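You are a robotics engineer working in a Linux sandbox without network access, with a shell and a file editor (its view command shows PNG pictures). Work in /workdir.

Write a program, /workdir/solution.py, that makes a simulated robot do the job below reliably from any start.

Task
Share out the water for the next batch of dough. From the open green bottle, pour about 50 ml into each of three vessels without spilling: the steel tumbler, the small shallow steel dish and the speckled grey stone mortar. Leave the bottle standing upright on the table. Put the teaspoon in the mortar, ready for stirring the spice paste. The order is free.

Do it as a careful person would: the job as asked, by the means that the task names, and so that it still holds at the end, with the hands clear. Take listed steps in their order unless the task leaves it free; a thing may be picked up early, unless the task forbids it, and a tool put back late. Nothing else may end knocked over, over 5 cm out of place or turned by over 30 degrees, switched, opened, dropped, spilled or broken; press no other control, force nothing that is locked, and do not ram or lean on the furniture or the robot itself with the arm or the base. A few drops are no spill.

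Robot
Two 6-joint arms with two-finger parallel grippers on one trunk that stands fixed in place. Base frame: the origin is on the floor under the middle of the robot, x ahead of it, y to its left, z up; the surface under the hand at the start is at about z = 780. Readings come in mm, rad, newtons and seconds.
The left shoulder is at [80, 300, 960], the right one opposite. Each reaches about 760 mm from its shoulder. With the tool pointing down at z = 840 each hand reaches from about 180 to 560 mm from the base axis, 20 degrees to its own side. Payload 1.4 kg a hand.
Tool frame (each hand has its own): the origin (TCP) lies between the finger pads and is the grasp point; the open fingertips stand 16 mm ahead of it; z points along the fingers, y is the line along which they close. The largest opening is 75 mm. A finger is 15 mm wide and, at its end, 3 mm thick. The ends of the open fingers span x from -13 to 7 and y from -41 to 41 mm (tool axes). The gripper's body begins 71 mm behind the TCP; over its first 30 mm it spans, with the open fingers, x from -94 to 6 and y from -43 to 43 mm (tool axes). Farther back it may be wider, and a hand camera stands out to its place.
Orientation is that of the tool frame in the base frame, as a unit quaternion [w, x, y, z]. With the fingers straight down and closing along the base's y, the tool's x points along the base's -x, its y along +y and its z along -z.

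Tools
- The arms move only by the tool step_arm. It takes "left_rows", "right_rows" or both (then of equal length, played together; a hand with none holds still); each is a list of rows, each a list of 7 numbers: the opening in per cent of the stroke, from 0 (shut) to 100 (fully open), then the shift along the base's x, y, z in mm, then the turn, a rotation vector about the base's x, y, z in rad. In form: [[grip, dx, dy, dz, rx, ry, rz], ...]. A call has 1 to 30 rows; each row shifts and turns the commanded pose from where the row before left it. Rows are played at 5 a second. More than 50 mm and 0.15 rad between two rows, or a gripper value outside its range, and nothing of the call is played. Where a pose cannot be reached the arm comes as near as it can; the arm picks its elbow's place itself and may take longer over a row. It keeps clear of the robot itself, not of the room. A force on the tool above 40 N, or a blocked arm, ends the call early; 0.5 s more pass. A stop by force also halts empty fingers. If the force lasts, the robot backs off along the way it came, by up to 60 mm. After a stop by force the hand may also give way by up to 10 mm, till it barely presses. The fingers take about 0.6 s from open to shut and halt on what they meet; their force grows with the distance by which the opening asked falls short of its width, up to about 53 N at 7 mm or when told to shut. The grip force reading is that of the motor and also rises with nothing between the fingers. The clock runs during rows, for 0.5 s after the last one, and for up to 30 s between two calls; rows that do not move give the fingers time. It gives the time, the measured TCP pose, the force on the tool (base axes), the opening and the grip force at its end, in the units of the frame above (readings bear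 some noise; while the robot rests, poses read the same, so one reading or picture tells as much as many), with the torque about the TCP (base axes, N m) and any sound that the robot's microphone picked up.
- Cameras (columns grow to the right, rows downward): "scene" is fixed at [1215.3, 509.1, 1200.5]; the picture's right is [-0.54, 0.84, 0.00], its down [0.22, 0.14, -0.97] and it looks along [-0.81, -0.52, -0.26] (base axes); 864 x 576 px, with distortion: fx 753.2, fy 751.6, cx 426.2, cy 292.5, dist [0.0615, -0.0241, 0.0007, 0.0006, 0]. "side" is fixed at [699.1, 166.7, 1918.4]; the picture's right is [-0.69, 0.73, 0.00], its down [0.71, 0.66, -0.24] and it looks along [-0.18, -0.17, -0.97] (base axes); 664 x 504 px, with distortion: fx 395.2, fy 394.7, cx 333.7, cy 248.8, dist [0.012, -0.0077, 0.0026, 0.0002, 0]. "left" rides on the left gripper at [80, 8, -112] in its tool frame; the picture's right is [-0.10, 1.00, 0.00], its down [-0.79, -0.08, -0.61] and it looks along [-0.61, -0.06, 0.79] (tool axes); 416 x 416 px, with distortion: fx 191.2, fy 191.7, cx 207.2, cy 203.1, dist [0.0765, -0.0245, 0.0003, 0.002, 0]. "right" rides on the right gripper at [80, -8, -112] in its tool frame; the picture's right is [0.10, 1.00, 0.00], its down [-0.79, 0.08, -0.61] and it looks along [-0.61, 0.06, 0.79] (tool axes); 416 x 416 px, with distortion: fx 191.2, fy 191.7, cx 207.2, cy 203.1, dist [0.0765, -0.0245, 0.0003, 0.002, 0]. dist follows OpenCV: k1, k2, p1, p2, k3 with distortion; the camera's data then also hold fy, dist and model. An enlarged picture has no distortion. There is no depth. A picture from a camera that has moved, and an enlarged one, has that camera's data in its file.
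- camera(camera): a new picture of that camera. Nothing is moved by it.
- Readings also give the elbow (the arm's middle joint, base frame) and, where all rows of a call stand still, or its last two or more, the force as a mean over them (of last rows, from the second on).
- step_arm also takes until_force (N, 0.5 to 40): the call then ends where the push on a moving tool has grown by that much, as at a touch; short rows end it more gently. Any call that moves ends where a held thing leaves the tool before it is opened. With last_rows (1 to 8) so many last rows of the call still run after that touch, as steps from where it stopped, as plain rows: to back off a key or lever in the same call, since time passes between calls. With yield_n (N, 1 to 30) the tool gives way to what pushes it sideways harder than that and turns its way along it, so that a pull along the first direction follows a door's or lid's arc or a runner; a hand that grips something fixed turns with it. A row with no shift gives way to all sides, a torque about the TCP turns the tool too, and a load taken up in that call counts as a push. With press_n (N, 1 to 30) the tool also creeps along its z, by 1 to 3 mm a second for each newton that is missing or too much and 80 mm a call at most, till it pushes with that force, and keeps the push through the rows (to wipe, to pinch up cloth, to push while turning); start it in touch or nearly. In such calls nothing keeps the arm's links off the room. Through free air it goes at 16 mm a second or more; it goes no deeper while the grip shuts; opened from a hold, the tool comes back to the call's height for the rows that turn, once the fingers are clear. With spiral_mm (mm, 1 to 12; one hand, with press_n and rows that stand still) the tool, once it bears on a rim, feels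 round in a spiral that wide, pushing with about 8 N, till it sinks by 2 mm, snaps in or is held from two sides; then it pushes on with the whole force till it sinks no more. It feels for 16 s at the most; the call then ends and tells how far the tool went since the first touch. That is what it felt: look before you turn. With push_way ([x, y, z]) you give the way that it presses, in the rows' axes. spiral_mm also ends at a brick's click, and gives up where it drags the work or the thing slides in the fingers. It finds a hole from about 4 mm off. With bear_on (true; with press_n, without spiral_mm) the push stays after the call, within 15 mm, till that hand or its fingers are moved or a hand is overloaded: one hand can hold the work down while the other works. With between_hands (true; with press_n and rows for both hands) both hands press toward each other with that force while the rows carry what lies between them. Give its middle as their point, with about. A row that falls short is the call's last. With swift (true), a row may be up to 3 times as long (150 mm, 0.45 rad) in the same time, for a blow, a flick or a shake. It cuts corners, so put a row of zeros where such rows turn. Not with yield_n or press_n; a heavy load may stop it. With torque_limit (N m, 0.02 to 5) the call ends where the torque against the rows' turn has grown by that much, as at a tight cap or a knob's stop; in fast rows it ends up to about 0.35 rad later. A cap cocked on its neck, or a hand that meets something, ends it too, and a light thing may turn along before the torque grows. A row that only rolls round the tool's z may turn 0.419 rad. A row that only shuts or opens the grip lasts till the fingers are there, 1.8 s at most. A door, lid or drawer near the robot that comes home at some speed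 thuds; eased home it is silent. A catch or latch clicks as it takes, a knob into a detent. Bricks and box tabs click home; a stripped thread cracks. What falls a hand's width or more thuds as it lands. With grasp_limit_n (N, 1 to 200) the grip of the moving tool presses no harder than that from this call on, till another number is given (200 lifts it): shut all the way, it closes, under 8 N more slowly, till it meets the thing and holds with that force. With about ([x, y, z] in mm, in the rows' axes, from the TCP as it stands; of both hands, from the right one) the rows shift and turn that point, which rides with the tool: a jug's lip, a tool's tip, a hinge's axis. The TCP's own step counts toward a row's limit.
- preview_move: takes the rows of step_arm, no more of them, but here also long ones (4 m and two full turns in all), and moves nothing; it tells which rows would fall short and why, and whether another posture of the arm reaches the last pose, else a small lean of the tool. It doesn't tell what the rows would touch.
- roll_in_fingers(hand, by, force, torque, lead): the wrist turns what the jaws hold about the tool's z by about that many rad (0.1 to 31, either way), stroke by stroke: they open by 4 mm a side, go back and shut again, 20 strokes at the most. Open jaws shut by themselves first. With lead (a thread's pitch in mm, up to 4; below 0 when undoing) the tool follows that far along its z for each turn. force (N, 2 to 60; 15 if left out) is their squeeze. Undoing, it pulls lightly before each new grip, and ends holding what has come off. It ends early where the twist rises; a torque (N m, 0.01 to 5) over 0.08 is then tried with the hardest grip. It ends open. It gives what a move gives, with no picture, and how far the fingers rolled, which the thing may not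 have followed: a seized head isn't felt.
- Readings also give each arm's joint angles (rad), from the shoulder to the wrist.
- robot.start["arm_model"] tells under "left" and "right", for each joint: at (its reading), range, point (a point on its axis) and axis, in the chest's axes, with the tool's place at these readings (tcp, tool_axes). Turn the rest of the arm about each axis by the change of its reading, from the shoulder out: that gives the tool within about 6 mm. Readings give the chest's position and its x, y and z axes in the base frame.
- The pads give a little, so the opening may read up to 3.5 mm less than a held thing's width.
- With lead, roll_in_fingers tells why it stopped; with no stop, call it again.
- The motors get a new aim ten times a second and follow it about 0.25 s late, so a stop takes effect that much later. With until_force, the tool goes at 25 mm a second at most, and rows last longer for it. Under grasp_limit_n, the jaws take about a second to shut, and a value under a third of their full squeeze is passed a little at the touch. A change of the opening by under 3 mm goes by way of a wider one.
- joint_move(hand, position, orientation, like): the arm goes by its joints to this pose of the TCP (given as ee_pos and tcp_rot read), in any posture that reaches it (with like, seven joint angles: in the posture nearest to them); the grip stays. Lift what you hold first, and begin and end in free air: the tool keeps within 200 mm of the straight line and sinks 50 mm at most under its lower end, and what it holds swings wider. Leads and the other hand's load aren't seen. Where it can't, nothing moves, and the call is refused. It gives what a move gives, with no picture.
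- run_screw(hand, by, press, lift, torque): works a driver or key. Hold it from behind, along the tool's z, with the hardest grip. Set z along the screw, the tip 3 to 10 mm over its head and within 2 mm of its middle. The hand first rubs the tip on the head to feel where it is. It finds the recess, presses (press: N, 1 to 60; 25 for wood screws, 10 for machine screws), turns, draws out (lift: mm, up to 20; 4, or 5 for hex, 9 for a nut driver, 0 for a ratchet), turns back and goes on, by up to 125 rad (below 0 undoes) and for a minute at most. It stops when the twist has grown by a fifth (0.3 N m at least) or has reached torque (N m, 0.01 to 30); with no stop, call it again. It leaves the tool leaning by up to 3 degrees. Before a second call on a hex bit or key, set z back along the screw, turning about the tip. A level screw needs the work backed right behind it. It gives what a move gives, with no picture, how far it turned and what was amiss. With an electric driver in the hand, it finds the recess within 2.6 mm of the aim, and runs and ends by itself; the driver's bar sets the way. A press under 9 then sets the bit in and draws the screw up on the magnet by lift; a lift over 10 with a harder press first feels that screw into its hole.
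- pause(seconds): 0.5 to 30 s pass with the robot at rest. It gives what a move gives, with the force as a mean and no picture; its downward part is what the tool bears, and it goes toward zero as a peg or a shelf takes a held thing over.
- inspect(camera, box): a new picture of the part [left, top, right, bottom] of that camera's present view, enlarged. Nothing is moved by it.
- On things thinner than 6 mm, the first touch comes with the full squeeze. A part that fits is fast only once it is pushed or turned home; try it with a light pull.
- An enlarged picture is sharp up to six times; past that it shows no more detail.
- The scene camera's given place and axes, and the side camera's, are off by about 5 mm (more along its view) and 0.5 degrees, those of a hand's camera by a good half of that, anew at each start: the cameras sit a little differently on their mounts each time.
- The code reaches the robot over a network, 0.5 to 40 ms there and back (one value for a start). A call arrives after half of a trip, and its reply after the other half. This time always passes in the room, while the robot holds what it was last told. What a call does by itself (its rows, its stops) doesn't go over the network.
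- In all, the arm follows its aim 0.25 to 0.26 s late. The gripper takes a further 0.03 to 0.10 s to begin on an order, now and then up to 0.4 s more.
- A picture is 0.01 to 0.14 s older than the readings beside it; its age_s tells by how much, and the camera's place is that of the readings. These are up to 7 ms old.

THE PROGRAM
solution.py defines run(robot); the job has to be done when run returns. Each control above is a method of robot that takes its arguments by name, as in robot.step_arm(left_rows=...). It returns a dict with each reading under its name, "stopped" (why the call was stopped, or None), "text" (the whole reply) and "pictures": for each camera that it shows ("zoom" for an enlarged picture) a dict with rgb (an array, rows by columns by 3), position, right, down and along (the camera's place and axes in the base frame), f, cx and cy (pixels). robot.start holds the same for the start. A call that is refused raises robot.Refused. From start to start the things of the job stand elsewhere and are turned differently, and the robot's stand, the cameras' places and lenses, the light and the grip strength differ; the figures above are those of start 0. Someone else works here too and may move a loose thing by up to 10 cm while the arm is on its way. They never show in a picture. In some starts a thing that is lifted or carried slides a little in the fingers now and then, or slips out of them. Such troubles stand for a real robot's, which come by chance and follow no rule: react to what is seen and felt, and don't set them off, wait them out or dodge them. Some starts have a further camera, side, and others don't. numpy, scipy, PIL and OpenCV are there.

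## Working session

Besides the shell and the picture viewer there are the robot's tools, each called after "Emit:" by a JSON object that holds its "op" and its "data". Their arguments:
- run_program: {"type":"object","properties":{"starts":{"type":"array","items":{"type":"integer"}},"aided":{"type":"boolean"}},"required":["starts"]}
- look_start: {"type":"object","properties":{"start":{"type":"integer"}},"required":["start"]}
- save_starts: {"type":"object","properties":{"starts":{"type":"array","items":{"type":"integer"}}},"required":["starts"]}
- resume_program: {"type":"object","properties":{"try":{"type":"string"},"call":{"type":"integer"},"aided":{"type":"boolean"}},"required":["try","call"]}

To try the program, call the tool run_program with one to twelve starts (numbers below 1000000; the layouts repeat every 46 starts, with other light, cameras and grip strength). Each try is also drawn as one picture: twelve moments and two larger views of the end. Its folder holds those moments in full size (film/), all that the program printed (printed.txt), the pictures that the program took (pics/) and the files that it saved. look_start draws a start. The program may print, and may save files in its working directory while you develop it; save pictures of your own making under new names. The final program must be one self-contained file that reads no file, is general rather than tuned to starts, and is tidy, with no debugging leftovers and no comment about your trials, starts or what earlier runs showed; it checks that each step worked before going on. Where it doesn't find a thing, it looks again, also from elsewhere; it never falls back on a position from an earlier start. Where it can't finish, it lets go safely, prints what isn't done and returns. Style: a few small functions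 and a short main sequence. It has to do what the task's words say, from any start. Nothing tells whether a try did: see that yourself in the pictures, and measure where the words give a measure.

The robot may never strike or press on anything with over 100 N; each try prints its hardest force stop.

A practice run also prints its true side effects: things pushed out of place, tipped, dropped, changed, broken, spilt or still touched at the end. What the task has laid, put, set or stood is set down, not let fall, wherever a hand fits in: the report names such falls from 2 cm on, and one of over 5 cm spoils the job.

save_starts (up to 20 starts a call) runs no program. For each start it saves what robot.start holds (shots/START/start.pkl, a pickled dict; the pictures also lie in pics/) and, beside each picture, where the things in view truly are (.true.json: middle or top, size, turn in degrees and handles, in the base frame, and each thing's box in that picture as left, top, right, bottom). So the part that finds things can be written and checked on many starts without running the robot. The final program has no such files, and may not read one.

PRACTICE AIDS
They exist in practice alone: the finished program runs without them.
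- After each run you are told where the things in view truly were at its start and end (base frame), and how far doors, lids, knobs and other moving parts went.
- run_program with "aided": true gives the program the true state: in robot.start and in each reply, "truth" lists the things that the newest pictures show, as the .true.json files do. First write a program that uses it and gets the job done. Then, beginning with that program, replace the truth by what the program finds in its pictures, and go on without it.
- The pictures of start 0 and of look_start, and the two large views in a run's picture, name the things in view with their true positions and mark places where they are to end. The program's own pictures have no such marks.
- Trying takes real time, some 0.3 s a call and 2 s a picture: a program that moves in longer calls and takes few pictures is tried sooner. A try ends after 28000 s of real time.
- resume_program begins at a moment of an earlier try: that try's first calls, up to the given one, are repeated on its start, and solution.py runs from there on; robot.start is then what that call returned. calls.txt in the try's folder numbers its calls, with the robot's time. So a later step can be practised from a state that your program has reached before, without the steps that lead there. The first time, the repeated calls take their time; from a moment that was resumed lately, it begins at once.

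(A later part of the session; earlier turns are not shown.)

```bash
cd /workdir; cat src/g_spoon.py; cat dev/hook.py
```

```text
# ---------------------------------------------------------------- the teaspoon

PINCH, TIGHT = 30.0, 7.0


def spoon_grips():
    """Tool poses in the spoon's frame, with the fingertips on the table beside the handle: as they reach it, as they
    hold it (a spoon met at an angle swings into line when the fingers shut), and how awkward each is."""
    along, facing, lean, skew = combinations((-90, -55), (0, 180), (-46, -38, -28, -15, 0, 14, 26), (0, -30, 30))
    finger = turn("y", 180 + lean) @ shift(-3, 0, -15.5)
    return (shift(along) @ turn("z", facing + skew) @ finger, shift(along) @ turn("z", facing) @ finger,
            0.06 * np.abs(lean - 10) + 0.25 * np.abs(skew))


REACHES, HOLDS, AWKWARD = spoon_grips()


def pick_eases(arm, tools, blocks):
    """The ease of coming down to each tool pose; the fingertips are meant to touch the table."""
    blocks, tools = {**blocks, "table": block(GRID_X > -1e3, TABLE - 22)}, tools[..., None, :, :]
    return np.minimum(arm.ease(shift(z=np.array([50, 80])) @ tools, blocks), arm.ease(tools, blocks, opening=PINCH))


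def way_to_rest(tools):
    return np.stack([shift(z=95) @ tools, tools, shift(z=25) @ tools @ shift(z=-35)], -3)


def best_rests(kitchen, arm, holds):
    """For each hold, the best way to lean the spoon into the mortar: its ease, and the spoon's pose in the mortar's frame."""
    heading, slope, roll = combinations(np.arange(0, 360, 15), (44, 52, 62, 75), np.arange(-120, 121, 30))
    rests = turn("z", heading) @ shift(np.interp(slope, (44, 62), (18, 0)), 0, 26) @ turn("y", slope) @ turn("x", roll) @ shift(-23, 0, -9)
    tools = kitchen.things["mortar"].pose @ rests @ holds[:, None]
    eases = arm.ease(way_to_rest(tools), kitchen.blocks("spoon"), opening=PINCH)
    best = (np.minimum(eases, 14) - 0.12 * np.abs(slope - 50) - 0.05 * np.abs(roll) - 0.5 * kitchen.risk(tools[..., :3, 3])).argmax(1)
    return eases[range(len(best)), best], rests[best]


def best_pick(kitchen, limits):
    """The best arm and grip for the spoon where it lies, given a further limit on the ease of each: (ease, arm, grip)."""
    tools = kitchen.things["spoon"].pose @ REACHES
    eases = np.minimum([pick_eases(arm, tools, kitchen.blocks("spoon")) for arm in kitchen.arms], limits)
    arm, grip = np.unravel_index((np.minimum(eases, 14) - AWKWARD + 20 * (eases >= TIGHT)).argmax(), eases.shape)
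    return eases[arm, grip], kitchen.arms[arm], grip


def touch_table(arm, tool):
    """Come down on a pose at which the fingertips touch the table, and rest there lightly."""
    arm.move(shift(z=14) @ tool, speed=90)
    arm.settle(2.5)
    arm.move(shift(z=5) @ tool, speed=30)
    push, lag = arm.push, max(arm.tool[2, 3] - tool[2, 3] - 7, 0)
    for depth in range(1, 23, 3):
        arm.move(shift(z=-depth) @ tool, speed=30)
        if arm.tool[2, 3] > tool[2, 3] - depth + lag + 6 or abs(arm.push - push) > 14:
            break


def lift_spoon(kitchen, arm, grip):
    spoon = kitchen.things["spoon"]
    kitchen.park(arm.other)
    kitchen.go_to(arm, shift(z=80) @ spoon.pose @ REACHES[grip])
    for up in (80, 55):
        arm.move(shift(z=up) @ spoon.pose @ REACHES[grip])
        arm.settle()
        if kitchen.examine(arm, "spoon") > 25:
            raise Trouble("the spoon has been moved")
    arm.jaws(PINCH / 0.75)
    touch_table(arm, spoon.pose @ REACHES[grip])
    arm.jaws(0, grasp_limit_n=35)
    arm.spoon = inv(HOLDS[grip])
    kitchen.lift(arm, 85, "spoon")
    if not 1 < arm.opening < 14:
        arm.spoon = None
        raise Trouble("the spoon is not in the fingers")
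    kitchen.standing.remove("spoon")


def free_beds(kitchen, arm, hold):
    """Poses in which an arm can lay the spoon on the bare cloth, nearest to its last place first, and their eases."""
    blocks, spots = kitchen.blocks("spoon"), kitchen.free_spots(36, 12, "spoon")[0]
    spots = spots[np.argsort(norm(spots - kitchen.things["spoon"].pose[:3, 3], axis=1) + 30 * kitchen.risk(spots))]
    poses = (shift(*spots.T)[:, None] @ YAWS[::2] @ shift(47)).reshape(-1, 4, 4)
    beside = {**blocks, "table": block(~kitchen.bare | (kitchen.inland < 30), TABLE)}
    eases = np.minimum(pick_eases(arm, poses @ hold, blocks), clearance(beside, place_balls(poses, SPOON_BALLS)))
    if not (eases > ENOUGH).any():
        raise Trouble("no free spot for the spoon")
    return poses[eases > ENOUGH][:1500], eases[eases > ENOUGH][:1500]


def lay_spoon(kitchen, arm, pose):
    tool = pose @ inv(arm.spoon)
    kitchen.park(arm.other)
    kitchen.go_to(arm, shift(z=80) @ tool)
    touch_table(arm, tool)
    arm.relax()
    arm.spoon, kitchen.things["spoon"].pose = None, pose
    kitchen.standing.add("spoon")
    arm.jaws(PINCH / 0.75)
    arm.move(shift(z=80) @ tool, speed=90)
    arm.jaws(100)


def lay_spoon_handy(kitchen, limits):
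    """Move the spoon to a free spot, turned so that it can go from there into the mortar."""
    room, arm, grip = best_pick(kitchen, ROOMY)
    if room < 3:
        raise Trouble("no hand can get at the spoon")
    poses, eases = free_beds(kitchen, arm, HOLDS[grip])
    onward = np.max([np.minimum(pick_eases(taker, poses[:, None] @ REACHES[limit > TIGHT], kitchen.blocks("spoon")),
                                (limit - AWKWARD)[limit > TIGHT]).max(1, initial=0) for taker, limit in zip(kitchen.arms, limits)], 0)
    if onward.max() < 3:
        raise Trouble("no handy spot for the spoon")
    lift_spoon(kitchen, arm, grip)
    lay_spoon(kitchen, arm, poses[np.minimum(np.minimum(eases, onward), 15).argmax()])


def take_spoon(kitchen):
    limits = [best_rests(kitchen, arm, HOLDS)[0] for arm in kitchen.arms]
    if best_pick(kitchen, limits)[0] < TIGHT:
        lay_spoon_handy(kitchen, limits)
    room, arm, grip = best_pick(kitchen, limits)
    if room < 0:
        raise Trouble("no way to get the spoon into the mortar")
    lift_spoon(kitchen, arm, grip)
    return arm


def spoon_in_mortar(kitchen):
    """Whether two views show the spoon's handle leaning on the mortar's rim. If need be, a hand looks down on it
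    from several sides."""
    mortar, spoon = kitchen.things["mortar"], kitchen.things["spoon"]
    heading, rim, skew, slope = combinations(range(0, 360, 3), (44, 48, 52), range(-30, 31, 6), range(40, 65, 4))
    leans = turn("z", heading) @ shift(-rim, 0, 88) @ turn("z", skew) @ turn("y", slope) @ shift(63, 0, -7)
    views = kitchen.pictures(kitchen.arms, place(mortar.pose, mortar.core), 90)
    for side in (None, *RING[::3]):
        if side is not None:
            views += [view for view in kitchen.look_down(place(mortar.pose, mortar.core).mean(0), 80, 90 * side) if view.arm]
        adjust(kitchen.errors, kitchen.find_again("mortar", views) or kitchen.lose("mortar"))
        if len(views) > 1 and np.sort([spoon.trace(view, mortar.pose @ leans, -45) for view in views], 0)[-2].max() > 0.3:
            return True
    return False


def examine_spoon(kitchen, arm):
    """Find how the spoon now sits in the fingers: it may have slid, or have rolled onto its edge as they shut."""
    def score(grips):
        return sum(spoon.trace(view, arm.tool @ grips) for view in views)

    spoon, held, handle = kitchen.things["spoon"], arm.spoon, shift(-80, 0, 5) @ turn("y", -8)
    views = kitchen.picture(arm) + kitchen.pictures([arm.other], place(arm.tool @ held, spoon.points), 50)
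    rolls = (0, -90, 90) if arm.opening < 5 else [0]
    arm.spoon = max((best_slide(held @ handle @ turn("x", roll) @ inv(handle), score) for roll in rolls), key=score)
    if step_sizes(steps_between(np.array([held, arm.spoon])))[0] > 45:
        raise Trouble("the spoon has shifted in the fingers")


def lower_spoon(kitchen, arm):
    """Line the held spoon up over the mortar by the pictures, lower it in and let go."""
    mortar = kitchen.things["mortar"]
    rest = best_rests(kitchen, arm, inv(arm.spoon)[None])[1][0]
    kitchen.watch_vessel(arm, way_to_rest(mortar.pose @ rest @ inv(arm.spoon)), "mortar")
    arm.settle()
    if kitchen.examine(arm.other, "mortar") > 20:
        raise Trouble("the mortar has been moved")
    examine_spoon(kitchen, arm)
    above, down, away = way_to_rest(mortar.pose @ rest @ inv(arm.spoon))
    for tool in (above, shift(z=25) @ down):
        arm.move(tool, speed=90)
        arm.settle(3)
    for depth in (2, 8, 14):
        arm.move(shift(z=-depth) @ down, speed=40)
        if arm.tool[2, 3] < down[2, 3] + 3:
            break
    arm.relax()
    arm.spoon = None
    arm.jaws(PINCH / 0.75)
    arm.move(away, above, speed=90)
    arm.jaws(100)
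    kitchen.fixtures["spoon's handle"] = block(disc(*mortar.pose[:2, 3], 90), TABLE + 125)


def put_spoon(kitchen):
    kitchen.need("mortar")
    arm = next((arm for arm in kitchen.arms if arm.spoon is not None), None)
    if arm or kitchen.seek_spoon():
        lower_spoon(kitchen, arm or take_spoon(kitchen))
    if not spoon_in_mortar(kitchen):
        raise Trouble("the spoon is not to be seen in the mortar")


# ---------------------------------------------------------------- the job

def rise(arm):
    """Take the hand up from its starting place, to where nothing on the table reaches."""
    up = shift(z=95) @ arm.tool
    arm.move(up, shift(*up[:2, 3], 1095) @ turn("y", 140))


def find_things(kitchen):
    kitchen.need("bottle", *VESSELS)
    if not kitchen.seek_spoon():
        raise Trouble("cannot find the spoon")


def back_off(kitchen, arm):
    """After trouble: note a load that has slipped, let go of a bottle that is at the table already, and bring an
    empty hand up into free air."""
    arm.wait(0.5)
    if arm.slipped:
        height = np.interp(arm.opening, (20, 33, 43, 62), (254, 240, 223, 203))
        arm.bottle, arm.span = arm.bottle @ shift(z=inv(arm.bottle)[2, 3] - height), arm.opening
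    if arm.bottle is not None:
        arm.restate(arm.joints + arm.bias)
        foot = (arm.tool @ arm.bottle)[2, 3] - TABLE
        if foot < 25 or arm.opening < 20:
            arm.move(shift(z=-np.clip(foot + 5, 0, 30)) @ arm.tool, speed=35)
            let_go_bottle(kitchen, arm)
    if arm.opening < 1:
        arm.spoon = None
    if not arm.loaded:
        arm.jaws(100 if arm.tool[2, 3] > TABLE + 40 else PINCH / 0.75)
        if arm.tool[2, 3] < TABLE + 280:
            back = arm.tool @ shift(z=-60)
            arm.move(back, shift(z=70) @ back, speed=90)
        arm.jaws(100)


def leave_bottle(kitchen):
    for arm in kitchen.arms:
        if arm.bottle is not None:
            stand_bottle(kitchen, arm)
    kitchen.need("bottle")


def clear_hands(kitchen):
    for arm in kitchen.arms:
        if arm.spoon is not None:
            lay_spoon(kitchen, arm, free_beds(kitchen, arm, inv(arm.spoon))[0][0])
        kitchen.park(arm)


def attempt(kitchen, name, step, *details):
    for tries in range(10):
        try:
            for arm in kitchen.arms if tries else ():
                back_off(kitchen, arm)
            if tries in (4, 7):
                kitchen.survey(set())
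            step(kitchen, *details)
            kitchen.done.add(name)
            return
        except (Trouble, kitchen.robot.Refused) as trouble:
            print(f"{name}: {trouble}")
    print(f"Not done: {name}")


def run(robot):
    kitchen = Kitchen(robot)
    for arm in kitchen.arms:
        rise(arm)
    attempt(kitchen, "look round", find_things)
    for name in VESSELS:
        attempt(kitchen, name, pour, name)
    attempt(kitchen, "bottle", leave_bottle)
    attempt(kitchen, "spoon", put_spoon)
    attempt(kitchen, "clear hands", clear_hands)


# ---------------------------------------------------------------- DEV HOOKS
import pickle, time, traceback
np.set_printoptions(precision=1, suppress=True, linewidth=200)
NAMES = {'bottle': 'green water bottle', 'tumbler': 'steel tumbler', 'dish': 'small steel dish', 'mortar': 'mortar', 'spoon': 'teaspoon'}
LOG, REC, TRUTH, STATE = [], [], {}, {'t': 0}
def say(*a):
    LOG.append(f"{STATE['t']:.0f} " + ' '.join(str(x) for x in a)); open('log.txt', 'w').write('\n'.join(LOG) + '\n')
class Spy:
    def __init__(s, r): s.r, s.start, s.Refused = r, r.start, r.Refused
    def __getattr__(s, n):
        def call(**k):
            o = getattr(s.r, n)(**k); STATE['t'] = o.get('t', STATE['t']); STATE['calls'] = STATE.get('calls', 0) + 1
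            for t in o.get('truth') or []: TRUTH[t['name']] = t
            if n == 'inspect': STATE['fresh'] = [t['name'] for t in o.get('truth') or []]
            if n == 'inspect': STATE['pic'] = {k: v for k, v in o['pictures']['zoom'].items() if k != 'rgb'}; STATE['n'] = STATE.get('n', -1) + 1
            return o
        return call
def true_of(n):
    t = TRUTH.get(NAMES[n])
    return t and f"true {t['centre']} yaw {t.get('yaw')} tilt {t.get('tilt')} z {t.get('foot_top_z')}"
def believed(k, n):
    p = k.things[n].pose; c = place(p, [(-47, 0, 7) if n == 'spoon' else (0, 0, k.things[n].height / 2)])[0]
    return f"{n} {c} tilt {tilt(p):.1f} " + (f"yaw {bearing(p[1, 0], p[0, 0]):.0f} " if n == 'spoon' else '') + f"votes {k.things[n].votes:.2f} {true_of(n)}"
def wrap(owner, name, after):
    f = owner[name] if isinstance(owner, dict) else getattr(owner, name)
    def g(*a, **k):
        r = f(*a, **k); after(r, *a, **k); return r
    owner.__setitem__(name, g) if isinstance(owner, dict) else setattr(owner, name, g)
def rec_picture(r, k, arm, middle=None, *a, **kw):
    if r:
        v = r[0]; REC.append(dict(n=STATE['n'], t=STATE['t'], by=[f.name for f in traceback.extract_stack() if f.name not in ('g', '<listcomp>', 'pictures', 'rec_picture', '<lambda>')][-3:], name=arm.name if arm else 'scene', pic=STATE['pic'], pose=v.pose, pixel=v.pixel,
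            tint=k.tints[arm.name if arm else 'scene'], clear=np.packbits(v.clear > 0), things={n: t.pose for n, t in k.things.items()}, truth=dict(TRUTH), tools={a.name: (a.tool, a.bottle, a.spoon) for a in k.arms},
            joints={a.name: a.joints for a in k.arms}, errors=(k.errors.values, k.errors.spread), mounts={a.name: a.mount for a in k.arms}))
def err(arm):
    s = steps_between(np.array([arm.tools(arm.goal), arm.tool]))[0]; R = arm.tool[:3, :3]
    return f"err(tool) {s[:3] @ R} {np.degrees(s[3:]) @ R} bias {arm.bias}"
def held(k, arm):
    p = arm.tool @ arm.bottle; d = arm.bottle @ BODY
    return f"bottle {place(p, [(0, 0, 127)])[0]} tilt {tilt(p):.2f} slide {d[[0, 2], 3]} {bearing(d[0, 2], d[0, 0]):.1f} {true_of('bottle')}"
G = globals()
wrap(Kitchen, 'picture', rec_picture)
wrap(Kitchen, 'survey', lambda r, k, *a: [say('survey', believed(k, n)) for n in k.standing] + [say('  ', p, k.errors[p]) for p in Errors.DOUBTS] + [cv2.imwrite('map.png', np.maximum(np.max([(d == 0) * min(2 * (top - TABLE) + 60, 255) for n, (d, top) in k.blocks('table').items()], 0), k.bare * 40 + k.open * 30).astype(np.uint8)[::-1, ::-1])])
wrap(Kitchen, 'lift', lambda r, k, arm, *a: say('  lifted to', arm.tool[:3, 3], arm.opening))
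wrap(Kitchen, 'seek_spoon', lambda r, k: say('seek', believed(k, 'spoon') if 'spoon' in k.standing else None))
wrap(Kitchen, 'look_down', lambda r, k, p, radius, *a: say('  look_down', p, radius, 'votes before', getattr(k.things['spoon'], 'votes', None)) or STATE['brief'].append('p' if radius > 100 else 'c'))
wrap(Arm, 'move', lambda r, arm, *t, speed=0: speed in (30, 40) and say(f'    z {arm.tool[2, 3]:.1f} lag {arm.tool[2, 3] - t[0][2, 3]:.1f} push {arm.push}'))
wrap(Kitchen, 'examine', lambda r, k, arm, n: say(f'examine {r:.1f}', believed(k, n), 'off', k.errors[arm.name + ' joints']))
wrap(Kitchen, 'examine_grip', lambda r, k, arm, n=None, **kw: say('grip', held(k, arm), '|', believed(k, n) if n else ''))
wrap(Arm, 'settle', lambda r, arm, *a: say('  settle', arm.name[0], arm.tool[:3, 3], err(arm)))
wrap(Arm, 'jaws', lambda r, arm, g, **k: say('  jaws', arm.name[0], g, arm.opening, arm.tool[:3, 3], err(arm), 'call', STATE['calls']))
wrap(G, 'let_run', lambda r, arm, tools, water, goal, lead: STATE.update(water=water))
wrap(G, 'tip', lambda r, k, arm, n, lip, spin, goal, lead: say(f'TIP {n} {arm.name} goal {goal:.1f} lead {lead:.2f} spin {spin} head {bearing(lip[1, 0], lip[0, 0]):.0f} h {lip[2, 3] - k.things[n].height:.0f}', r and f"from {STATE['water']:.1f} model {water_left(STATE['water'], *r, lead, 0.35):.1f} course {np.round(np.array(r[0]) - r[0][0], 1).tolist()} {np.round(r[1], 2).tolist()}", 'call', STATE['calls']) or STATE['brief'].append(n[0] + ('x' if r is None else '')))
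wrap(G, 'water_level', lambda r, k, v, p: say('  level', v.arm and v.arm.name, r))
wrap(G, 'gauge', lambda r, k, arm: say(f'GAUGE {r:.1f} eq tilt {tilt_for(r):.2f}', 'call', STATE['calls']) or STATE['brief'].append(round(r)))
wrap(G, 'lift_bottle', lambda r, k, arm, g: STATE['brief'].append('L' + arm.name[0] + 'N' * (g is NECK)))
wrap(G, 'lift_spoon', lambda r, k, arm, g: say('lift_spoon', arm.name, g) or STATE['brief'].append('S' + arm.name[0]))
wrap(G, 'spoon_in_mortar', lambda r, k: say('in mortar', r, true_of('spoon'), true_of('mortar')) or STATE['brief'].append(f'in={r}'))
wrap(Arm, 'move', lambda r, arm, *t, speed=0: speed == 18 and say(f'    tilt {tilt(arm.tool @ arm.bottle):.2f} aim {tilt(t[0] @ arm.bottle):.2f}'))
wrap(Arm, 'wait', lambda r, arm, s: arm.bottle is not None and say(f'    waited {tilt(arm.tool @ arm.bottle):.2f}'))
_slide = best_slide
def best_slide(grip, score):
    g = _slide(grip, score); d = g @ inv(grip); say('  slid by', d[[0, 2], 3], round(bearing(d[0, 2], d[0, 0]), 1), 'score', np.round(score(np.array([grip, g])) * 100)); return g
_print = print
def print(*a): say('PRINT', *a); _print(f"{STATE['t']:.0f}", *a)
_run = run
def run(robot):
    t0 = time.time(); STATE['brief'] = []
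    try: _run(Spy(robot))
    except Exception: print(traceback.format_exc()[-1500:])
    finally: pickle.dump(REC, open('rec.pkl', 'wb')); print('real', round(time.time() - t0), *STATE['brief'])
```

```bash
cd /workdir; grep -v "settle\|  z \|tilt .* aim\|slid by" runs/025_start94/log.txt | tail -70 | cut -c1-220; ls runs/025_start94
```

```text
672   look_down [562.4 487.7 787.8] 70 votes before 0.338961719059997
672 seek spoon [560.4 491.1 787. ] tilt 0.0 yaw 41 votes 0.76 true [677.0, -366.0, 787.0] yaw -135.0 tilt 0 z [780.0, 794.0]
672 PRINT spoon: no hand can get at the spoon
677   jaws r 100 75.0 [ 286.1 -465.5 1196.9] err(tool) [ 2.  -1.3  0.7] [ 0.2  0.5 -0.4] bias [0. 0. 0. 0. 0. 0.] call 514
678   jaws r 100 75.0 [ 286.1 -465.5 1196.9] err(tool) [ 2.  -1.3  0.7] [ 0.2  0.5 -0.4] bias [0. 0. 0. 0. 0. 0.] call 515
680   jaws l 100 74.9 [503.4 524.4 957.8] err(tool) [-0.9  0.5  6.6] [-1.1  0.1  0. ] bias [0. 0. 0. 0. 0. 0.] call 517
684   jaws l 100 74.9 [530.7 562.  977.3] err(tool) [ -1.2 -67.7  94.8] [5.1 1.8 1.4] bias [0. 0. 0. 0. 0. 0.] call 519
685   look_down [596.  521.7 780. ] 160 votes before 0.7606624199924206
687   look_down [562.4 487.7 787.8] 70 votes before 0.3394644702538199
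687 seek spoon [560.8 490.5 787. ] tilt 0.0 yaw 41 votes 0.77 true [677.0, -366.0, 787.0] yaw -135.0 tilt 0 z [780.0, 794.0]
687 PRINT spoon: no hand can get at the spoon
692   jaws r 100 75.0 [ 286.3 -465.5 1196.8] err(tool) [ 2.  -1.3  0.9] [ 0.2  0.5 -0.4] bias [0. 0. 0. 0. 0. 0.] call 527
693   jaws r 100 75.0 [ 286.3 -465.5 1196.8] err(tool) [ 2.  -1.3  0.9] [ 0.2  0.5 -0.4] bias [0. 0. 0. 0. 0. 0.] call 528
695   jaws l 100 74.9 [477.8 522.7 991. ] err(tool) [-2.9  0.9  5.4] [-0.9  0.1  0.1] bias [0. 0. 0. 0. 0. 0.] call 530
699   jaws l 100 74.9 [ 516.3  578.9 1068.9] err(tool) [  4.5 -71.1  63.9] [11.2  3.7  3.8] bias [0. 0. 0. 0. 0. 0.] call 532
700   look_down [596.4 521.1 780. ] 160 votes before 0.7665332197923589
703   look_down [562.4 487.7 787.8] 70 votes before 0.3345725543084854
703 seek spoon [560.5 490.2 787. ] tilt 0.0 yaw 41 votes 0.72 true [677.0, -366.0, 787.0] yaw -135.0 tilt 0 z [780.0, 794.0]
703 PRINT spoon: no hand can get at the spoon
708   jaws r 100 75.0 [ 286.3 -465.5 1196.8] err(tool) [ 2.  -1.3  0.9] [ 0.2  0.5 -0.4] bias [0. 0. 0. 0. 0. 0.] call 540
709   jaws r 100 75.0 [ 286.3 -465.5 1196.8] err(tool) [ 2.  -1.3  0.9] [ 0.2  0.5 -0.4] bias [0. 0. 0. 0. 0. 0.] call 541
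711   jaws l 100 74.9 [507.  509.3 988. ] err(tool) [-1.9  0.   8.9] [-0.7  0.1  0.1] bias [0. 0. 0. 0. 0. 0.] call 543
715   jaws l 100 74.9 [545.9 544.7 980.7] err(tool) [  9.3 -78.9 116.8] [4.8 1.8 0.7] bias [0. 0. 0. 0. 0. 0.] call 545
749 survey dish [408.5 -37.4 795. ] tilt 0.0 votes 3.37 true [414.0, -37.0, 795.0] yaw -69.0 tilt 0 z [780.0, 811.0]
749 survey bottle [ 593.4 -204.5  906.8] tilt 0.0 votes 4.25 true [598.0, -204.0, 907.0] yaw 113.0 tilt 0 z [780.0, 1034.0]
749 survey spoon [560.5 490.2 787. ] tilt 0.0 yaw 41 votes 0.72 true [677.0, -366.0, 787.0] yaw -135.0 tilt 0 z [780.0, 794.0]
749 survey tumbler [631.3 -33.8 827. ] tilt 0.0 votes 2.68 true [636.0, -33.0, 828.0] yaw 24.0 tilt 0 z [780.0, 875.0]
749 survey mortar [ 781.4 -404.8  823.8] tilt 0.0 votes 1.69 true [788.0, -402.0, 825.0] yaw 144.0 tilt 0 z [780.0, 870.0]
749    chest [-4.3  1.7 -1.2  0.1 -0.2 -0. ]
749    scene [-0.6  0.8 -1.  -0.3 -0.2  0.3]
749    left seat [ 0.3 -0.3 -0.3 -0.   0.   0. ]
749    left joints [0.  0.4 0.1 0.8 0.5 0.6]
749    left camera [ 0.1 -0.2  0.1 -0.4 -0.4 -0.3]
749    right seat [-0.3  0.3 -0.   0.  -0.   0. ]
749    right joints [ 0.1  0.2 -0.4  1.2  1.9  2.8]
749    right camera [ 0.   0.1 -0.4 -0.4 -0.1 -0. ]
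761   look_down [596.2 520.7 780. ] 160 votes before 0.718912919873371
763   look_down [561.5 488.8 787.8] 70 votes before 0.33278205161955365
763 seek spoon [562.  492.7 787. ] tilt 0.0 yaw 41 votes 0.74 true [677.0, -366.0, 787.0] yaw -135.0 tilt 0 z [780.0, 794.0]
763 PRINT spoon: no hand can get at the spoon
768   jaws r 100 75.0 [ 285.8 -466.5 1197.4] err(tool) [ 1.4 -1.7  1.4] [ 0.   0.6 -0.7] bias [0. 0. 0. 0. 0. 0.] call 573
769   jaws r 100 75.0 [ 285.8 -466.5 1197.4] err(tool) [ 1.4 -1.7  1.4] [ 0.   0.6 -0.7] bias [0. 0. 0. 0. 0. 0.] call 574
771   jaws l 100 74.9 [509.2 518.8 969.5] err(tool) [ 0.2  0.3 -3. ] [0.5 0.5 0.5] bias [0. 0. 0. 0. 0. 0.] call 576
774   jaws l 100 74.9 [533.7 546.8 970.3] err(tool) [  1.1 -65.8 107.1] [2.8 0.8 0.3] bias [0. 0. 0. 0. 0. 0.] call 578
776   look_down [597.6 523.5 780. ] 160 votes before 0.7402426437806878
779   look_down [596.2 526.2 787.8] 70 votes before 0.21411398771850937
788   look_down [ 340. -350.  780.] 160 votes before 0.4873008609016652
791   look_down [ 340. -120.  780.] 160 votes before 0.03277475757508088
794   look_down [ 503.6 -320.5  787.8] 70 votes before 0.35252662242357113
803   look_down [340. 120. 780.] 160 votes before 0.36056768664978023
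806   look_down [340. 350. 780.] 160 votes before 0.05537391753343128
809   look_down [558.  487.7 787.8] 70 votes before 0.23757753169381535
809 seek spoon [559.  489.7 787. ] tilt 0.0 yaw 40 votes 0.63 true [677.0, -366.0, 787.0] yaw -135.0 tilt 0 z [780.0, 794.0]
809 PRINT spoon: no hand can get at the spoon
814   jaws r 100 75.0 [ 286.3 -464.5 1197.5] err(tool) [1.7 0.1 0.7] [0.  0.3 0.1] bias [0. 0. 0. 0. 0. 0.] call 606
815   jaws r 100 75.0 [ 286.3 -464.5 1197.5] err(tool) [1.7 0.1 0.7] [0.  0.3 0.1] bias [0. 0. 0. 0. 0. 0.] call 607
817   jaws l 100 74.9 [481.9 499.4 970. ] err(tool) [-0.4  2.7 -0.8] [-0.1  0.3 -0.4] bias [0. 0. 0. 0. 0. 0.] call 609
820   jaws l 100 74.9 [ 468.2  502.1 1099.9] err(tool) [ 0.7 -8.1 -0.7] [2.6 0.1 0.3] bias [0. 0. 0. 0. 0. 0.] call 611
821   look_down [595.1 519.8 780. ] 160 votes before 0.6338446019504503
824   look_down [596.2 526.2 787.8] 70 votes before 0.22068064804794016
833   look_down [ 340. -350.  780.] 160 votes before 0.5149084385614418
836   look_down [ 340. -120.  780.] 160 votes before 0.03675572574466793
839   look_down [ 448.6 -265.3  787.8] 70 votes before 0.09851414870052451
847   look_down [340. 120. 780.] 160 votes before 0.09851414870052451
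850   look_down [340. 350. 780.] 160 votes before 0.04516794885029781
853   look_down [557.6 484.9 787.8] 70 votes before 0.2346807298866326
853 seek spoon [557.1 487.7 787. ] tilt 0.0 yaw 39 votes 0.66 true [677.0, -366.0, 787.0] yaw -135.0 tilt 0 z [780.0, 794.0]
853 PRINT spoon: no hand can get at the spoon
853 PRINT Not done: spoon
859 PRINT real 2434 p p p c p c Lr 184 m 162 m 145 m 137 t 114 tx Lr t 91 d 68 d 48 d 42 p c p c p p p c p c p c p c p p c p p c p c p c p c p c p c p p c p p c p c p p c p p c
calls.txt
film
film.png
log.txt
map.png
pics
printed.txt
rec.pkl
solution.py
```

```bash
cd /workdir; tail -60 runs/025_start123/log.txt | cut -c1-220; echo; awk '$1>430' runs/025_start99/log.txt | cut -c1-220 | head -90
```

```text
403   settle r [ 611.3 -134.7  919.9] err(tool) [-1.8  0.1  1.5] [ 0.  -0.2 -0. ] bias [-0.3  0.1 -0.5 -1.1 -0.6 -0.6]
403   slid by [-2.3  1. ] 0.4 score [263. 281.]
403   slid by [-47.   -3.1] 0.1 score [193. 281.]
403   slid by [-91.7  -5.1] 0.7 score [142. 280.]
403 grip bottle [ 609.9 -135.1  935.5] tilt 0.15 slide [-0.7  1.6] 0.9 true [606.0, -131.0, 933.0] yaw -165.0 tilt 1 z [806.0, 1061.0] | 
408   jaws r 100 75.2 [ 612.3 -133.5  894.4] err(tool) [-0.3  1.  -0.1] [-0.1 -0.2  0. ] bias [0. 0. 0. 0. 0. 0.] call 309
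410 examine 2.0 bottle [ 612.6 -132.   906.8] tilt 0.0 votes 1.60 true [612.0, -129.0, 907.0] yaw -166.0 tilt 0 z [780.0, 1034.0] off [ 0.1  0.4  0.2  0.3 -0.9 -2. ]
416   look_down [ 340.3 -301.2  780. ] 160 votes before 3.164696932974972
418   look_down [ 333.3 -259.6  787.8] 70 votes before 1.5185944976884835
418 seek spoon [ 335.5 -255.6  787. ] tilt 0.0 yaw -86 votes 3.08 true [334.0, -253.0, 787.0] yaw -85.0 tilt 0 z [780.0, 794.0]
425   settle r [ 328.5 -204.7  872.8] err(tool) [-1.9  3.1  1.1] [ 0.  -0.4  0. ] bias [0. 0. 0. 0. 0. 0.]
425 examine 1.1 spoon [ 335.1 -256.6  787. ] tilt 0.0 yaw -85 votes 1.50 true [334.0, -253.0, 787.0] yaw -85.0 tilt 0 z [780.0, 794.0] off [ 0.1  0.4  0.2  0.1 -0.7 -1.7]
427   settle r [ 330.4 -203.5  850. ] err(tool) [-3.4  0.4 -1.5] [ 0.4 -0.6  0.2] bias [0. 0. 0. 0. 0. 0.]
427 examine 42.6 spoon [ 292.6 -265.4  787. ] tilt 0.0 yaw -84 votes 1.35 true [285.0, -265.0, 787.0] yaw -87.0 tilt 13 z [777.0, 798.0] off [ 0.1  0.4  0.1 -0.4 -0.6 -1.9]
427 PRINT spoon: the spoon has been moved
430   jaws r 100 75.2 [ 332.5 -202.9  849.6] err(tool) [-2.9  0.4 -1.3] [ 0.3 -0.7  0.3] bias [0. 0. 0. 0. 0. 0.] call 327
433   jaws r 100 75.2 [ 331.4 -190.3  970.3] err(tool) [-0.9 -0.7  7.8] [-0.6  0.6  0.3] bias [0. 0. 0. 0. 0. 0.] call 329
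435   jaws l 100 74.8 [ 297.4  460.9 1199.3] err(tool) [-1.3 -0.4  0.2] [ 0.3 -0.3 -0.5] bias [0. 0. 0. 0. 0. 0.] call 331
436   jaws l 100 74.8 [ 297.4  460.9 1199.3] err(tool) [-1.3 -0.4  0.2] [ 0.3 -0.3 -0.5] bias [0. 0. 0. 0. 0. 0.] call 332
437   look_down [ 297.2 -312.2  780. ] 160 votes before 1.3464023905009843
439   look_down [ 290.6 -269.7  787.8] 70 votes before 1.2645821454346184
439 seek spoon [ 286.4 -267.7  787. ] tilt 0.0 yaw -86 votes 2.65 true [285.0, -265.0, 787.0] yaw -87.0 tilt 13 z [777.0, 798.0]
445   settle r [ 283.  -214.7  874.4] err(tool) [-3.3 -0.4 -0.9] [ 0.4 -0.6 -0.2] bias [0. 0. 0. 0. 0. 0.]
445 examine 1.1 spoon [ 286.5 -268.6  787. ] tilt 0.0 yaw -87 votes 1.30 true [285.0, -265.0, 787.0] yaw -87.0 tilt 13 z [777.0, 798.0] off [ 0.1  0.4  0.1  0.  -0.6 -1.7]
447   settle r [ 283.6 -215.4  849.2] err(tool) [-3.5 -0.3 -0.7] [ 0.3 -0.4 -0.2] bias [0. 0. 0. 0. 0. 0.]
447 examine 0.1 spoon [ 286.6 -268.7  787. ] tilt 0.0 yaw -87 votes 1.36 true [285.0, -265.0, 787.0] yaw -87.0 tilt 13 z [777.0, 798.0] off [ 0.1  0.4  0.1  0.  -0.6 -1.6]
450   jaws r 40.0 30.4 [ 283.1 -216.3  847.9] err(tool) [-3.1  0.3  0.8] [ 0.2 -0.4 -0. ] bias [0. 0. 0. 0. 0. 0.] call 346
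452   settle r [ 282.4 -219.   807.1] err(tool) [-0.4  1.4  1.2] [-0.1 -0.2  0.1] bias [-0.3  0.1  0.1  0.2  0.1 -0.4]
453     z 799.1 lag -0.2 push 3.2
454     z 794.0 lag 0.7 push 3.4
455     z 793.8 lag 3.5 push 5.8
456     z 793.5 lag 6.2 push 8.8
458   jaws r 0 8.0 [ 283.7 -218.3  793.6] err(tool) [ 0.7  0.  -6.3] [0.1 0.1 0.1] bias [-0.3  0.1  0.1  0.2  0.1 -0.4] call 353
459   lifted to [ 339.7 -249.   871.9] 7.9
459 lift_spoon right 36
468 PRINT spoon: the left arm was stopped (stopped in row 16 (right hand): the held thing left the tool; the commanded pose is now the measured one)
470   jaws r 100 75.0 [ 480.9 -394.2  995.6] err(tool) [-0.1  0.1  0.1] [-0.  0. -0.] bias [-0.3  0.1  0.1  0.2  0.1 -0.4] call 358
474   jaws r 100 75.0 [ 553.4 -473.  1030.3] err(tool) [  50.8 -104.8   76.1] [12.9 -0.9 -9.7] bias [-0.3  0.1  0.1  0.2  0.1 -0.4] call 360
476   jaws l 100 74.8 [ 463.7  242.1 1128.3] err(tool) [ 0.2  0.  -0.2] [ 0.   0.1 -0.1] bias [0. 0. 0. 0. 0. 0.] call 362
478   jaws l 100 74.8 [ 463.7  242.1 1128.3] err(tool) [ 0.2  0.  -0.2] [ 0.   0.1 -0.1] bias [0. 0. 0. 0. 0. 0.] call 363
484   look_down [ 289.2 -315.6  780. ] 160 votes before 1.364395962339306
487   look_down [ 328.5 -101.   787.8] 70 votes before 0.06395428065990003
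490   look_down [ 340. -350.  780.] 160 votes before 0.1297648288378378
493   look_down [ 340. -120.  780.] 160 votes before 0.059137071973417416
503   look_down [340. 120. 780.] 160 votes before 0.054953667908042216
506   look_down [525.7 166.7 787.8] 70 votes before 0.07578301865236851
509   look_down [340. 350. 780.] 160 votes before 0.13130273694140523
512   look_down [519.7 181.6 787.8] 70 votes before 0.07609294213004691
522   look_down [ 580. -350.  780.] 160 votes before 0.13232257693559796
525   look_down [ 328.5 -101.   787.8] 70 votes before 0.06695572165437277
528   look_down [ 580. -120.  780.] 160 votes before 0.14970609291970746
531   look_down [ 328.7 -100.6  787.8] 70 votes before 0.08880828995589164
540   look_down [580. 120. 780.] 160 votes before 0.1878950759223471
544   look_down [762.3 291.7 787.8] 70 votes before 0.12678403838605753
546   look_down [580. 350. 780.] 160 votes before 0.22335106346781153
548   look_down [790.5 388.9 787.8] 70 votes before 0.16077212451040507
548 seek None
558   look_down [ 453.  -444.4  867.5] 80 votes before 0.3626360285498174
558 in mortar True true [467.0, -462.0, 852.0] yaw 117.0 tilt 45 z [797.0, 907.0] true [453.0, -442.0, 825.0] yaw -175.0 tilt 0 z [780.0, 870.0]
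564 PRINT real 1927 p c Lr 181 m 150 m 132 t 100 t 86 dx Lr d 55 d 36 p c p c Sr p c p p p c p c p c p c p c p c c in=True

432   settle l [ 543.8   89.3 1096.1] err(tool) [1.2 0.3 1.8] [ 0.1 -0.3  0.2] bias [-0.2 -0.4 -0.9 -1.4 -0.4 -0.2]
432   slid by [2.5 0.7] 0.5 score [298. 319.]
432   slid by [-41.5  -4.2] 0.3 score [197. 319.]
432   slid by [-86.8  -7.3] 1.1 score [156. 314.]
432 grip bottle [ 542.5   89.6 1112.8] tilt 0.31 slide [-1.9  1.6] -0.1 true [539.0, 92.0, 1111.0] yaw 88.0 tilt 0 z [984.0, 1238.0] | 
432   level None 9.25
432   level right 5.0
437   settle l [ 541.6  136.8 1062.7] err(tool) [-2.5 -2.7  1. ] [-0.1 -0.1 -0. ] bias [-0.2 -0.4 -0.9 -1.4 -0.4 -0.2]
437   slid by [-0.5 -0.4] -0.1 score [334. 336.]
437   slid by [-45.3  -5.2] -0.3 score [203. 335.]
437   slid by [-59.3  -0.4] 3.2 score [169. 252.]
437 grip bottle [ 541.2  136.9 1079.4] tilt 0.13 slide [-2.   2.4] -0.1 true [536.0, 137.0, 1078.0] yaw 88.0 tilt 0 z [950.0, 1205.0] | 
437   level None 9.25
437   level right 5.25
437 GAUGE 30.0 eq tilt 101.24 call 334
447   settle l [ 465.2  151.3 1022.6] err(tool) [-2.4 -0.7  0.6] [ 0.  -0.4 -0.4] bias [-0.2 -0.8 -0.5 -0.9 -0.7 -0.2]
447   slid by [ 0.2 -1.6] 0.6 score [266. 282.]
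447   slid by [-44.5  -5.2] 1.5 score [169. 282.]
447   slid by [-60.5   0.4] 4.3 score [134. 223.]
447 grip bottle [ 462.3  151.4 1038.7] tilt 0.45 slide [-1.  -0.1] 0.3 true [460.0, 154.0, 1038.0] yaw 103.0 tilt 1 z [911.0, 1166.0] | 
451   settle l [466.3 150.7 917.5] err(tool) [-1.5 -1.3 -0.8] [-0.  -0.3 -0.3] bias [-0.1 -0.  -0.5 -0.9 -0.6 -0.1]
451   slid by [-1.8  1.4] -0.3 score [261. 273.]
451   slid by [-41.6   0.4] 1.9 score [180. 256.]
451   slid by [-42.5   8.2] 6.6 score [143. 200.]
451 grip bottle [463.8 150.8 934.4] tilt 0.43 slide [-1.9  0.3] 0.3 true [461.0, 153.0, 934.0] yaw 103.0 tilt 1 z [807.0, 1062.0] | 
456   jaws l 100 74.8 [469.  149.4 890.3] err(tool) [-0.2 -0.3 -0. ] [ 0.1 -0.1 -0.1] bias [0. 0. 0. 0. 0. 0.] call 348
458 examine 2.2 bottle [470.2 149.3 906.8] tilt 0.0 votes 1.65 true [467.0, 150.0, 907.0] yaw 101.0 tilt 0 z [780.0, 1034.0] off [0.4 0.6 0.1 0.8 2.8 2.1]
467   look_down [ 257.9 -396.1  780. ] 160 votes before 1.7281968615843617
469   look_down [ 249.6 -353.6  787.8] 70 votes before 0.863399325874733
469 seek spoon [ 249.6 -348.2  787. ] tilt 0.0 yaw -82 votes 1.76 true [247.0, -353.0, 787.0] yaw -82.0 tilt 0 z [780.0, 794.0]
477   settle r [ 243.2 -304.5  875.6] err(tool) [ 0.1 -0.3  0.1] [ 0.  -0.  -0.1] bias [0.4 0.1 0.4 0.2 0.1 0.3]
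477 examine 8.3 spoon [ 254.9 -354.6  787. ] tilt 0.0 yaw -82 votes 0.89 true [247.0, -353.0, 787.0] yaw -82.0 tilt 0 z [780.0, 794.0] off [ 0.1 -0.2 -0.1  0.5  2.   1.9]
478   settle r [ 247.7 -308.5  850.3] err(tool) [ 2.6 -0.8 -0.2] [ 0.1 -0.1 -0.1] bias [0.4 0.1 0.4 0.2 0.1 0.3]
478 examine 0.7 spoon [ 254.7 -355.1  787. ] tilt 0.0 yaw -82 votes 0.85 true [247.0, -353.0, 787.0] yaw -82.0 tilt 0 z [780.0, 794.0] off [ 0.1 -0.2 -0.1  0.5  2.   1.9]
480   jaws r 40.0 29.5 [ 247.2 -308.4  850. ] err(tool) [ 2.8 -1.3  0. ] [ 0.2 -0.2 -0.2] bias [0.4 0.1 0.4 0.2 0.1 0.3] call 367
482   settle r [ 247.  -311.3  808.7] err(tool) [ 0.6 -1.8  1. ] [ 0.4 -0.1 -0.1] bias [-0.3  0.5  0.2 -0.3  0.  -0.1]
483     z 800.7 lag -0.0 push 1.6
484     z 794.2 lag -0.5 push 2.2
485     z 794.1 lag 2.4 push 5.6
485     z 793.9 lag 5.2 push 13.8
486     z 793.7 lag 8.0 push 18.8
487 PRINT spoon: the right arm was stopped (stopped in row 1 (right hand): the force on the tool passed its limit at 40 N (the readings are from after the stop); the commanded pose is now the measured one)
489   jaws r 40.0 29.4 [ 244.3 -312.2  794.6] err(tool) [-0.6 -1.6  0.1] [ 0.4 -0.1 -0.2] bias [-0.3  0.5  0.2 -0.3  0.  -0.1] call 377
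493   jaws r 100 75.0 [ 243.2 -298.8  917.5] err(tool) [-0.8 -0.3  5.4] [ 0.5  0.1 -0.2] bias [-0.3  0.5  0.2 -0.3  0.  -0.1] call 379
495   jaws l 100 74.8 [ 301.8  463.7 1201.4] err(tool) [0. 0. 0.] [0. 0. 0.] bias [0. 0. 0. 0. 0. 0.] call 381
496   jaws l 100 74.8 [ 301.8  463.7 1201.4] err(tool) [0. 0. 0.] [0. 0. 0.] bias [0. 0. 0. 0. 0. 0.] call 382
499   look_down [ 261.  -401.7  780. ] 160 votes before 0.8541703505670666
502   look_down [ 248.1 -351.8  787.8] 70 votes before 0.766830246693245
502 seek spoon [ 250.1 -347.1  787. ] tilt 0.0 yaw -82 votes 1.60 true [247.0, -353.0, 787.0] yaw -82.0 tilt 0 z [780.0, 794.0]
510   settle r [ 244.6 -302.9  874.9] err(tool) [0.7 0.7 0.7] [ 0.   0.2 -0.2] bias [-0.4  0.3  0.5  0.3  0.3 -0.8]
510 examine 8.5 spoon [ 254.6 -354.4  787. ] tilt 0.0 yaw -82 votes 0.82 true [247.0, -353.0, 787.0] yaw -82.0 tilt 0 z [780.0, 794.0] off [ 0.1 -0.2 -0.1  0.5  1.9  1.9]
511   settle r [ 247.6 -309.9  850.8] err(tool) [ 0.9 -0.9 -0.3] [ 0.1  0.  -0.4] bias [-0.4  0.3  0.5  0.3  0.3 -0.8]
511 examine 0.3 spoon [ 255.1 -354.6  787. ] tilt 0.0 yaw -82 votes 0.84 true [247.0, -353.0, 787.0] yaw -82.0 tilt 0 z [780.0, 794.0] off [ 0.1 -0.2 -0.1  0.5  1.9  1.9]
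514   jaws r 40.0 30.3 [ 247.  -309.6  850.2] err(tool) [ 1.4 -1.5  0.3] [ 0.2  0.  -0.5] bias [-0.4  0.3  0.5  0.3  0.3 -0.8] call 397
516   settle r [ 247.7 -311.   808.2] err(tool) [ 0.5 -1.5  1.5] [ 0.3 -0.1 -0.3] bias [-0.3  0.3  0.3  0.2  0.2 -0.3]
517     z 800.7 lag -0.0 push 1.7
518     z 794.8 lag 0.1 push 2.0
518     z 794.4 lag 2.7 push 8.3
519     z 793.9 lag 5.2 push 14.5
520     z 793.7 lag 8.0 push 20.7
522   jaws r 0 7.3 [ 251.  -310.6  793.7] err(tool) [-2.   1.7 -7.7] [ 0.1  0.3 -0.6] bias [-0.3  0.3  0.3  0.2  0.2 -0.3] call 405
524   lifted to [ 339.  -402.5  875.8] 7.3
524 lift_spoon right 9
537   settle r [ 470.2 -347.9  982.2] err(tool) [-1.5 -0.3  2.5] [-0.6 -0.2 -0.2] bias [ 0.4 -0.9  0.8 -0.5  0.6 -0.4]
537 examine 2.7 mortar [ 455.5 -288.2  823.8] tilt 0.0 votes 0.85 true [452.0, -289.0, 825.0] yaw -145.0 tilt 0 z [780.0, 870.0] off [0.4 0.7 0.1 0.6 2.5 2.1]
537   slid by [0.5 4. ] -3.0 score [53. 70.]
541   settle r [ 471.4 -343.   987.5] err(tool) [-0.3 -1.3  0.7] [-0.2  0.1 -0.2] bias [ 0.2 -1.2  1.1 -0.6  0.6  0.1]
543   settle r [ 469.8 -342.5  918. ] err(tool) [-0.7  0.3 -0.2] [-0.2  0.   0.2] bias [ 0.2 -0.6  1.5 -1.   0.5  0.1]
544     z 894.1 lag 2.9 push 2.3
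547   jaws r 40.0 30.5 [ 471.2 -342.4  894.8] err(tool) [ 0.5 -1.1 -0.5] [-0.1 -0.1  0.2] bias [0. 0. 0. 0. 0. 0.] call 422
550   jaws r 100 75.0 [ 470.9 -342.3  982.1] err(tool) [-3.8 -1.   4.8] [-1.2 -0.1  0. ] bias [0. 0. 0. 0. 0. 0.] call 424
550 in mortar True true [457.0, -323.0, 856.0] yaw 105.0 tilt 49 z [798.0, 913.0] true [452.0, -289.0, 825.0] yaw -145.0 tilt 0 z [780.0, 870.0]
562 PRINT real 2087 p c Ll 180 m 158 m 140 m 130 t 102 t 84 t 79 d 48 d 30 p c p c Sr in=True
```

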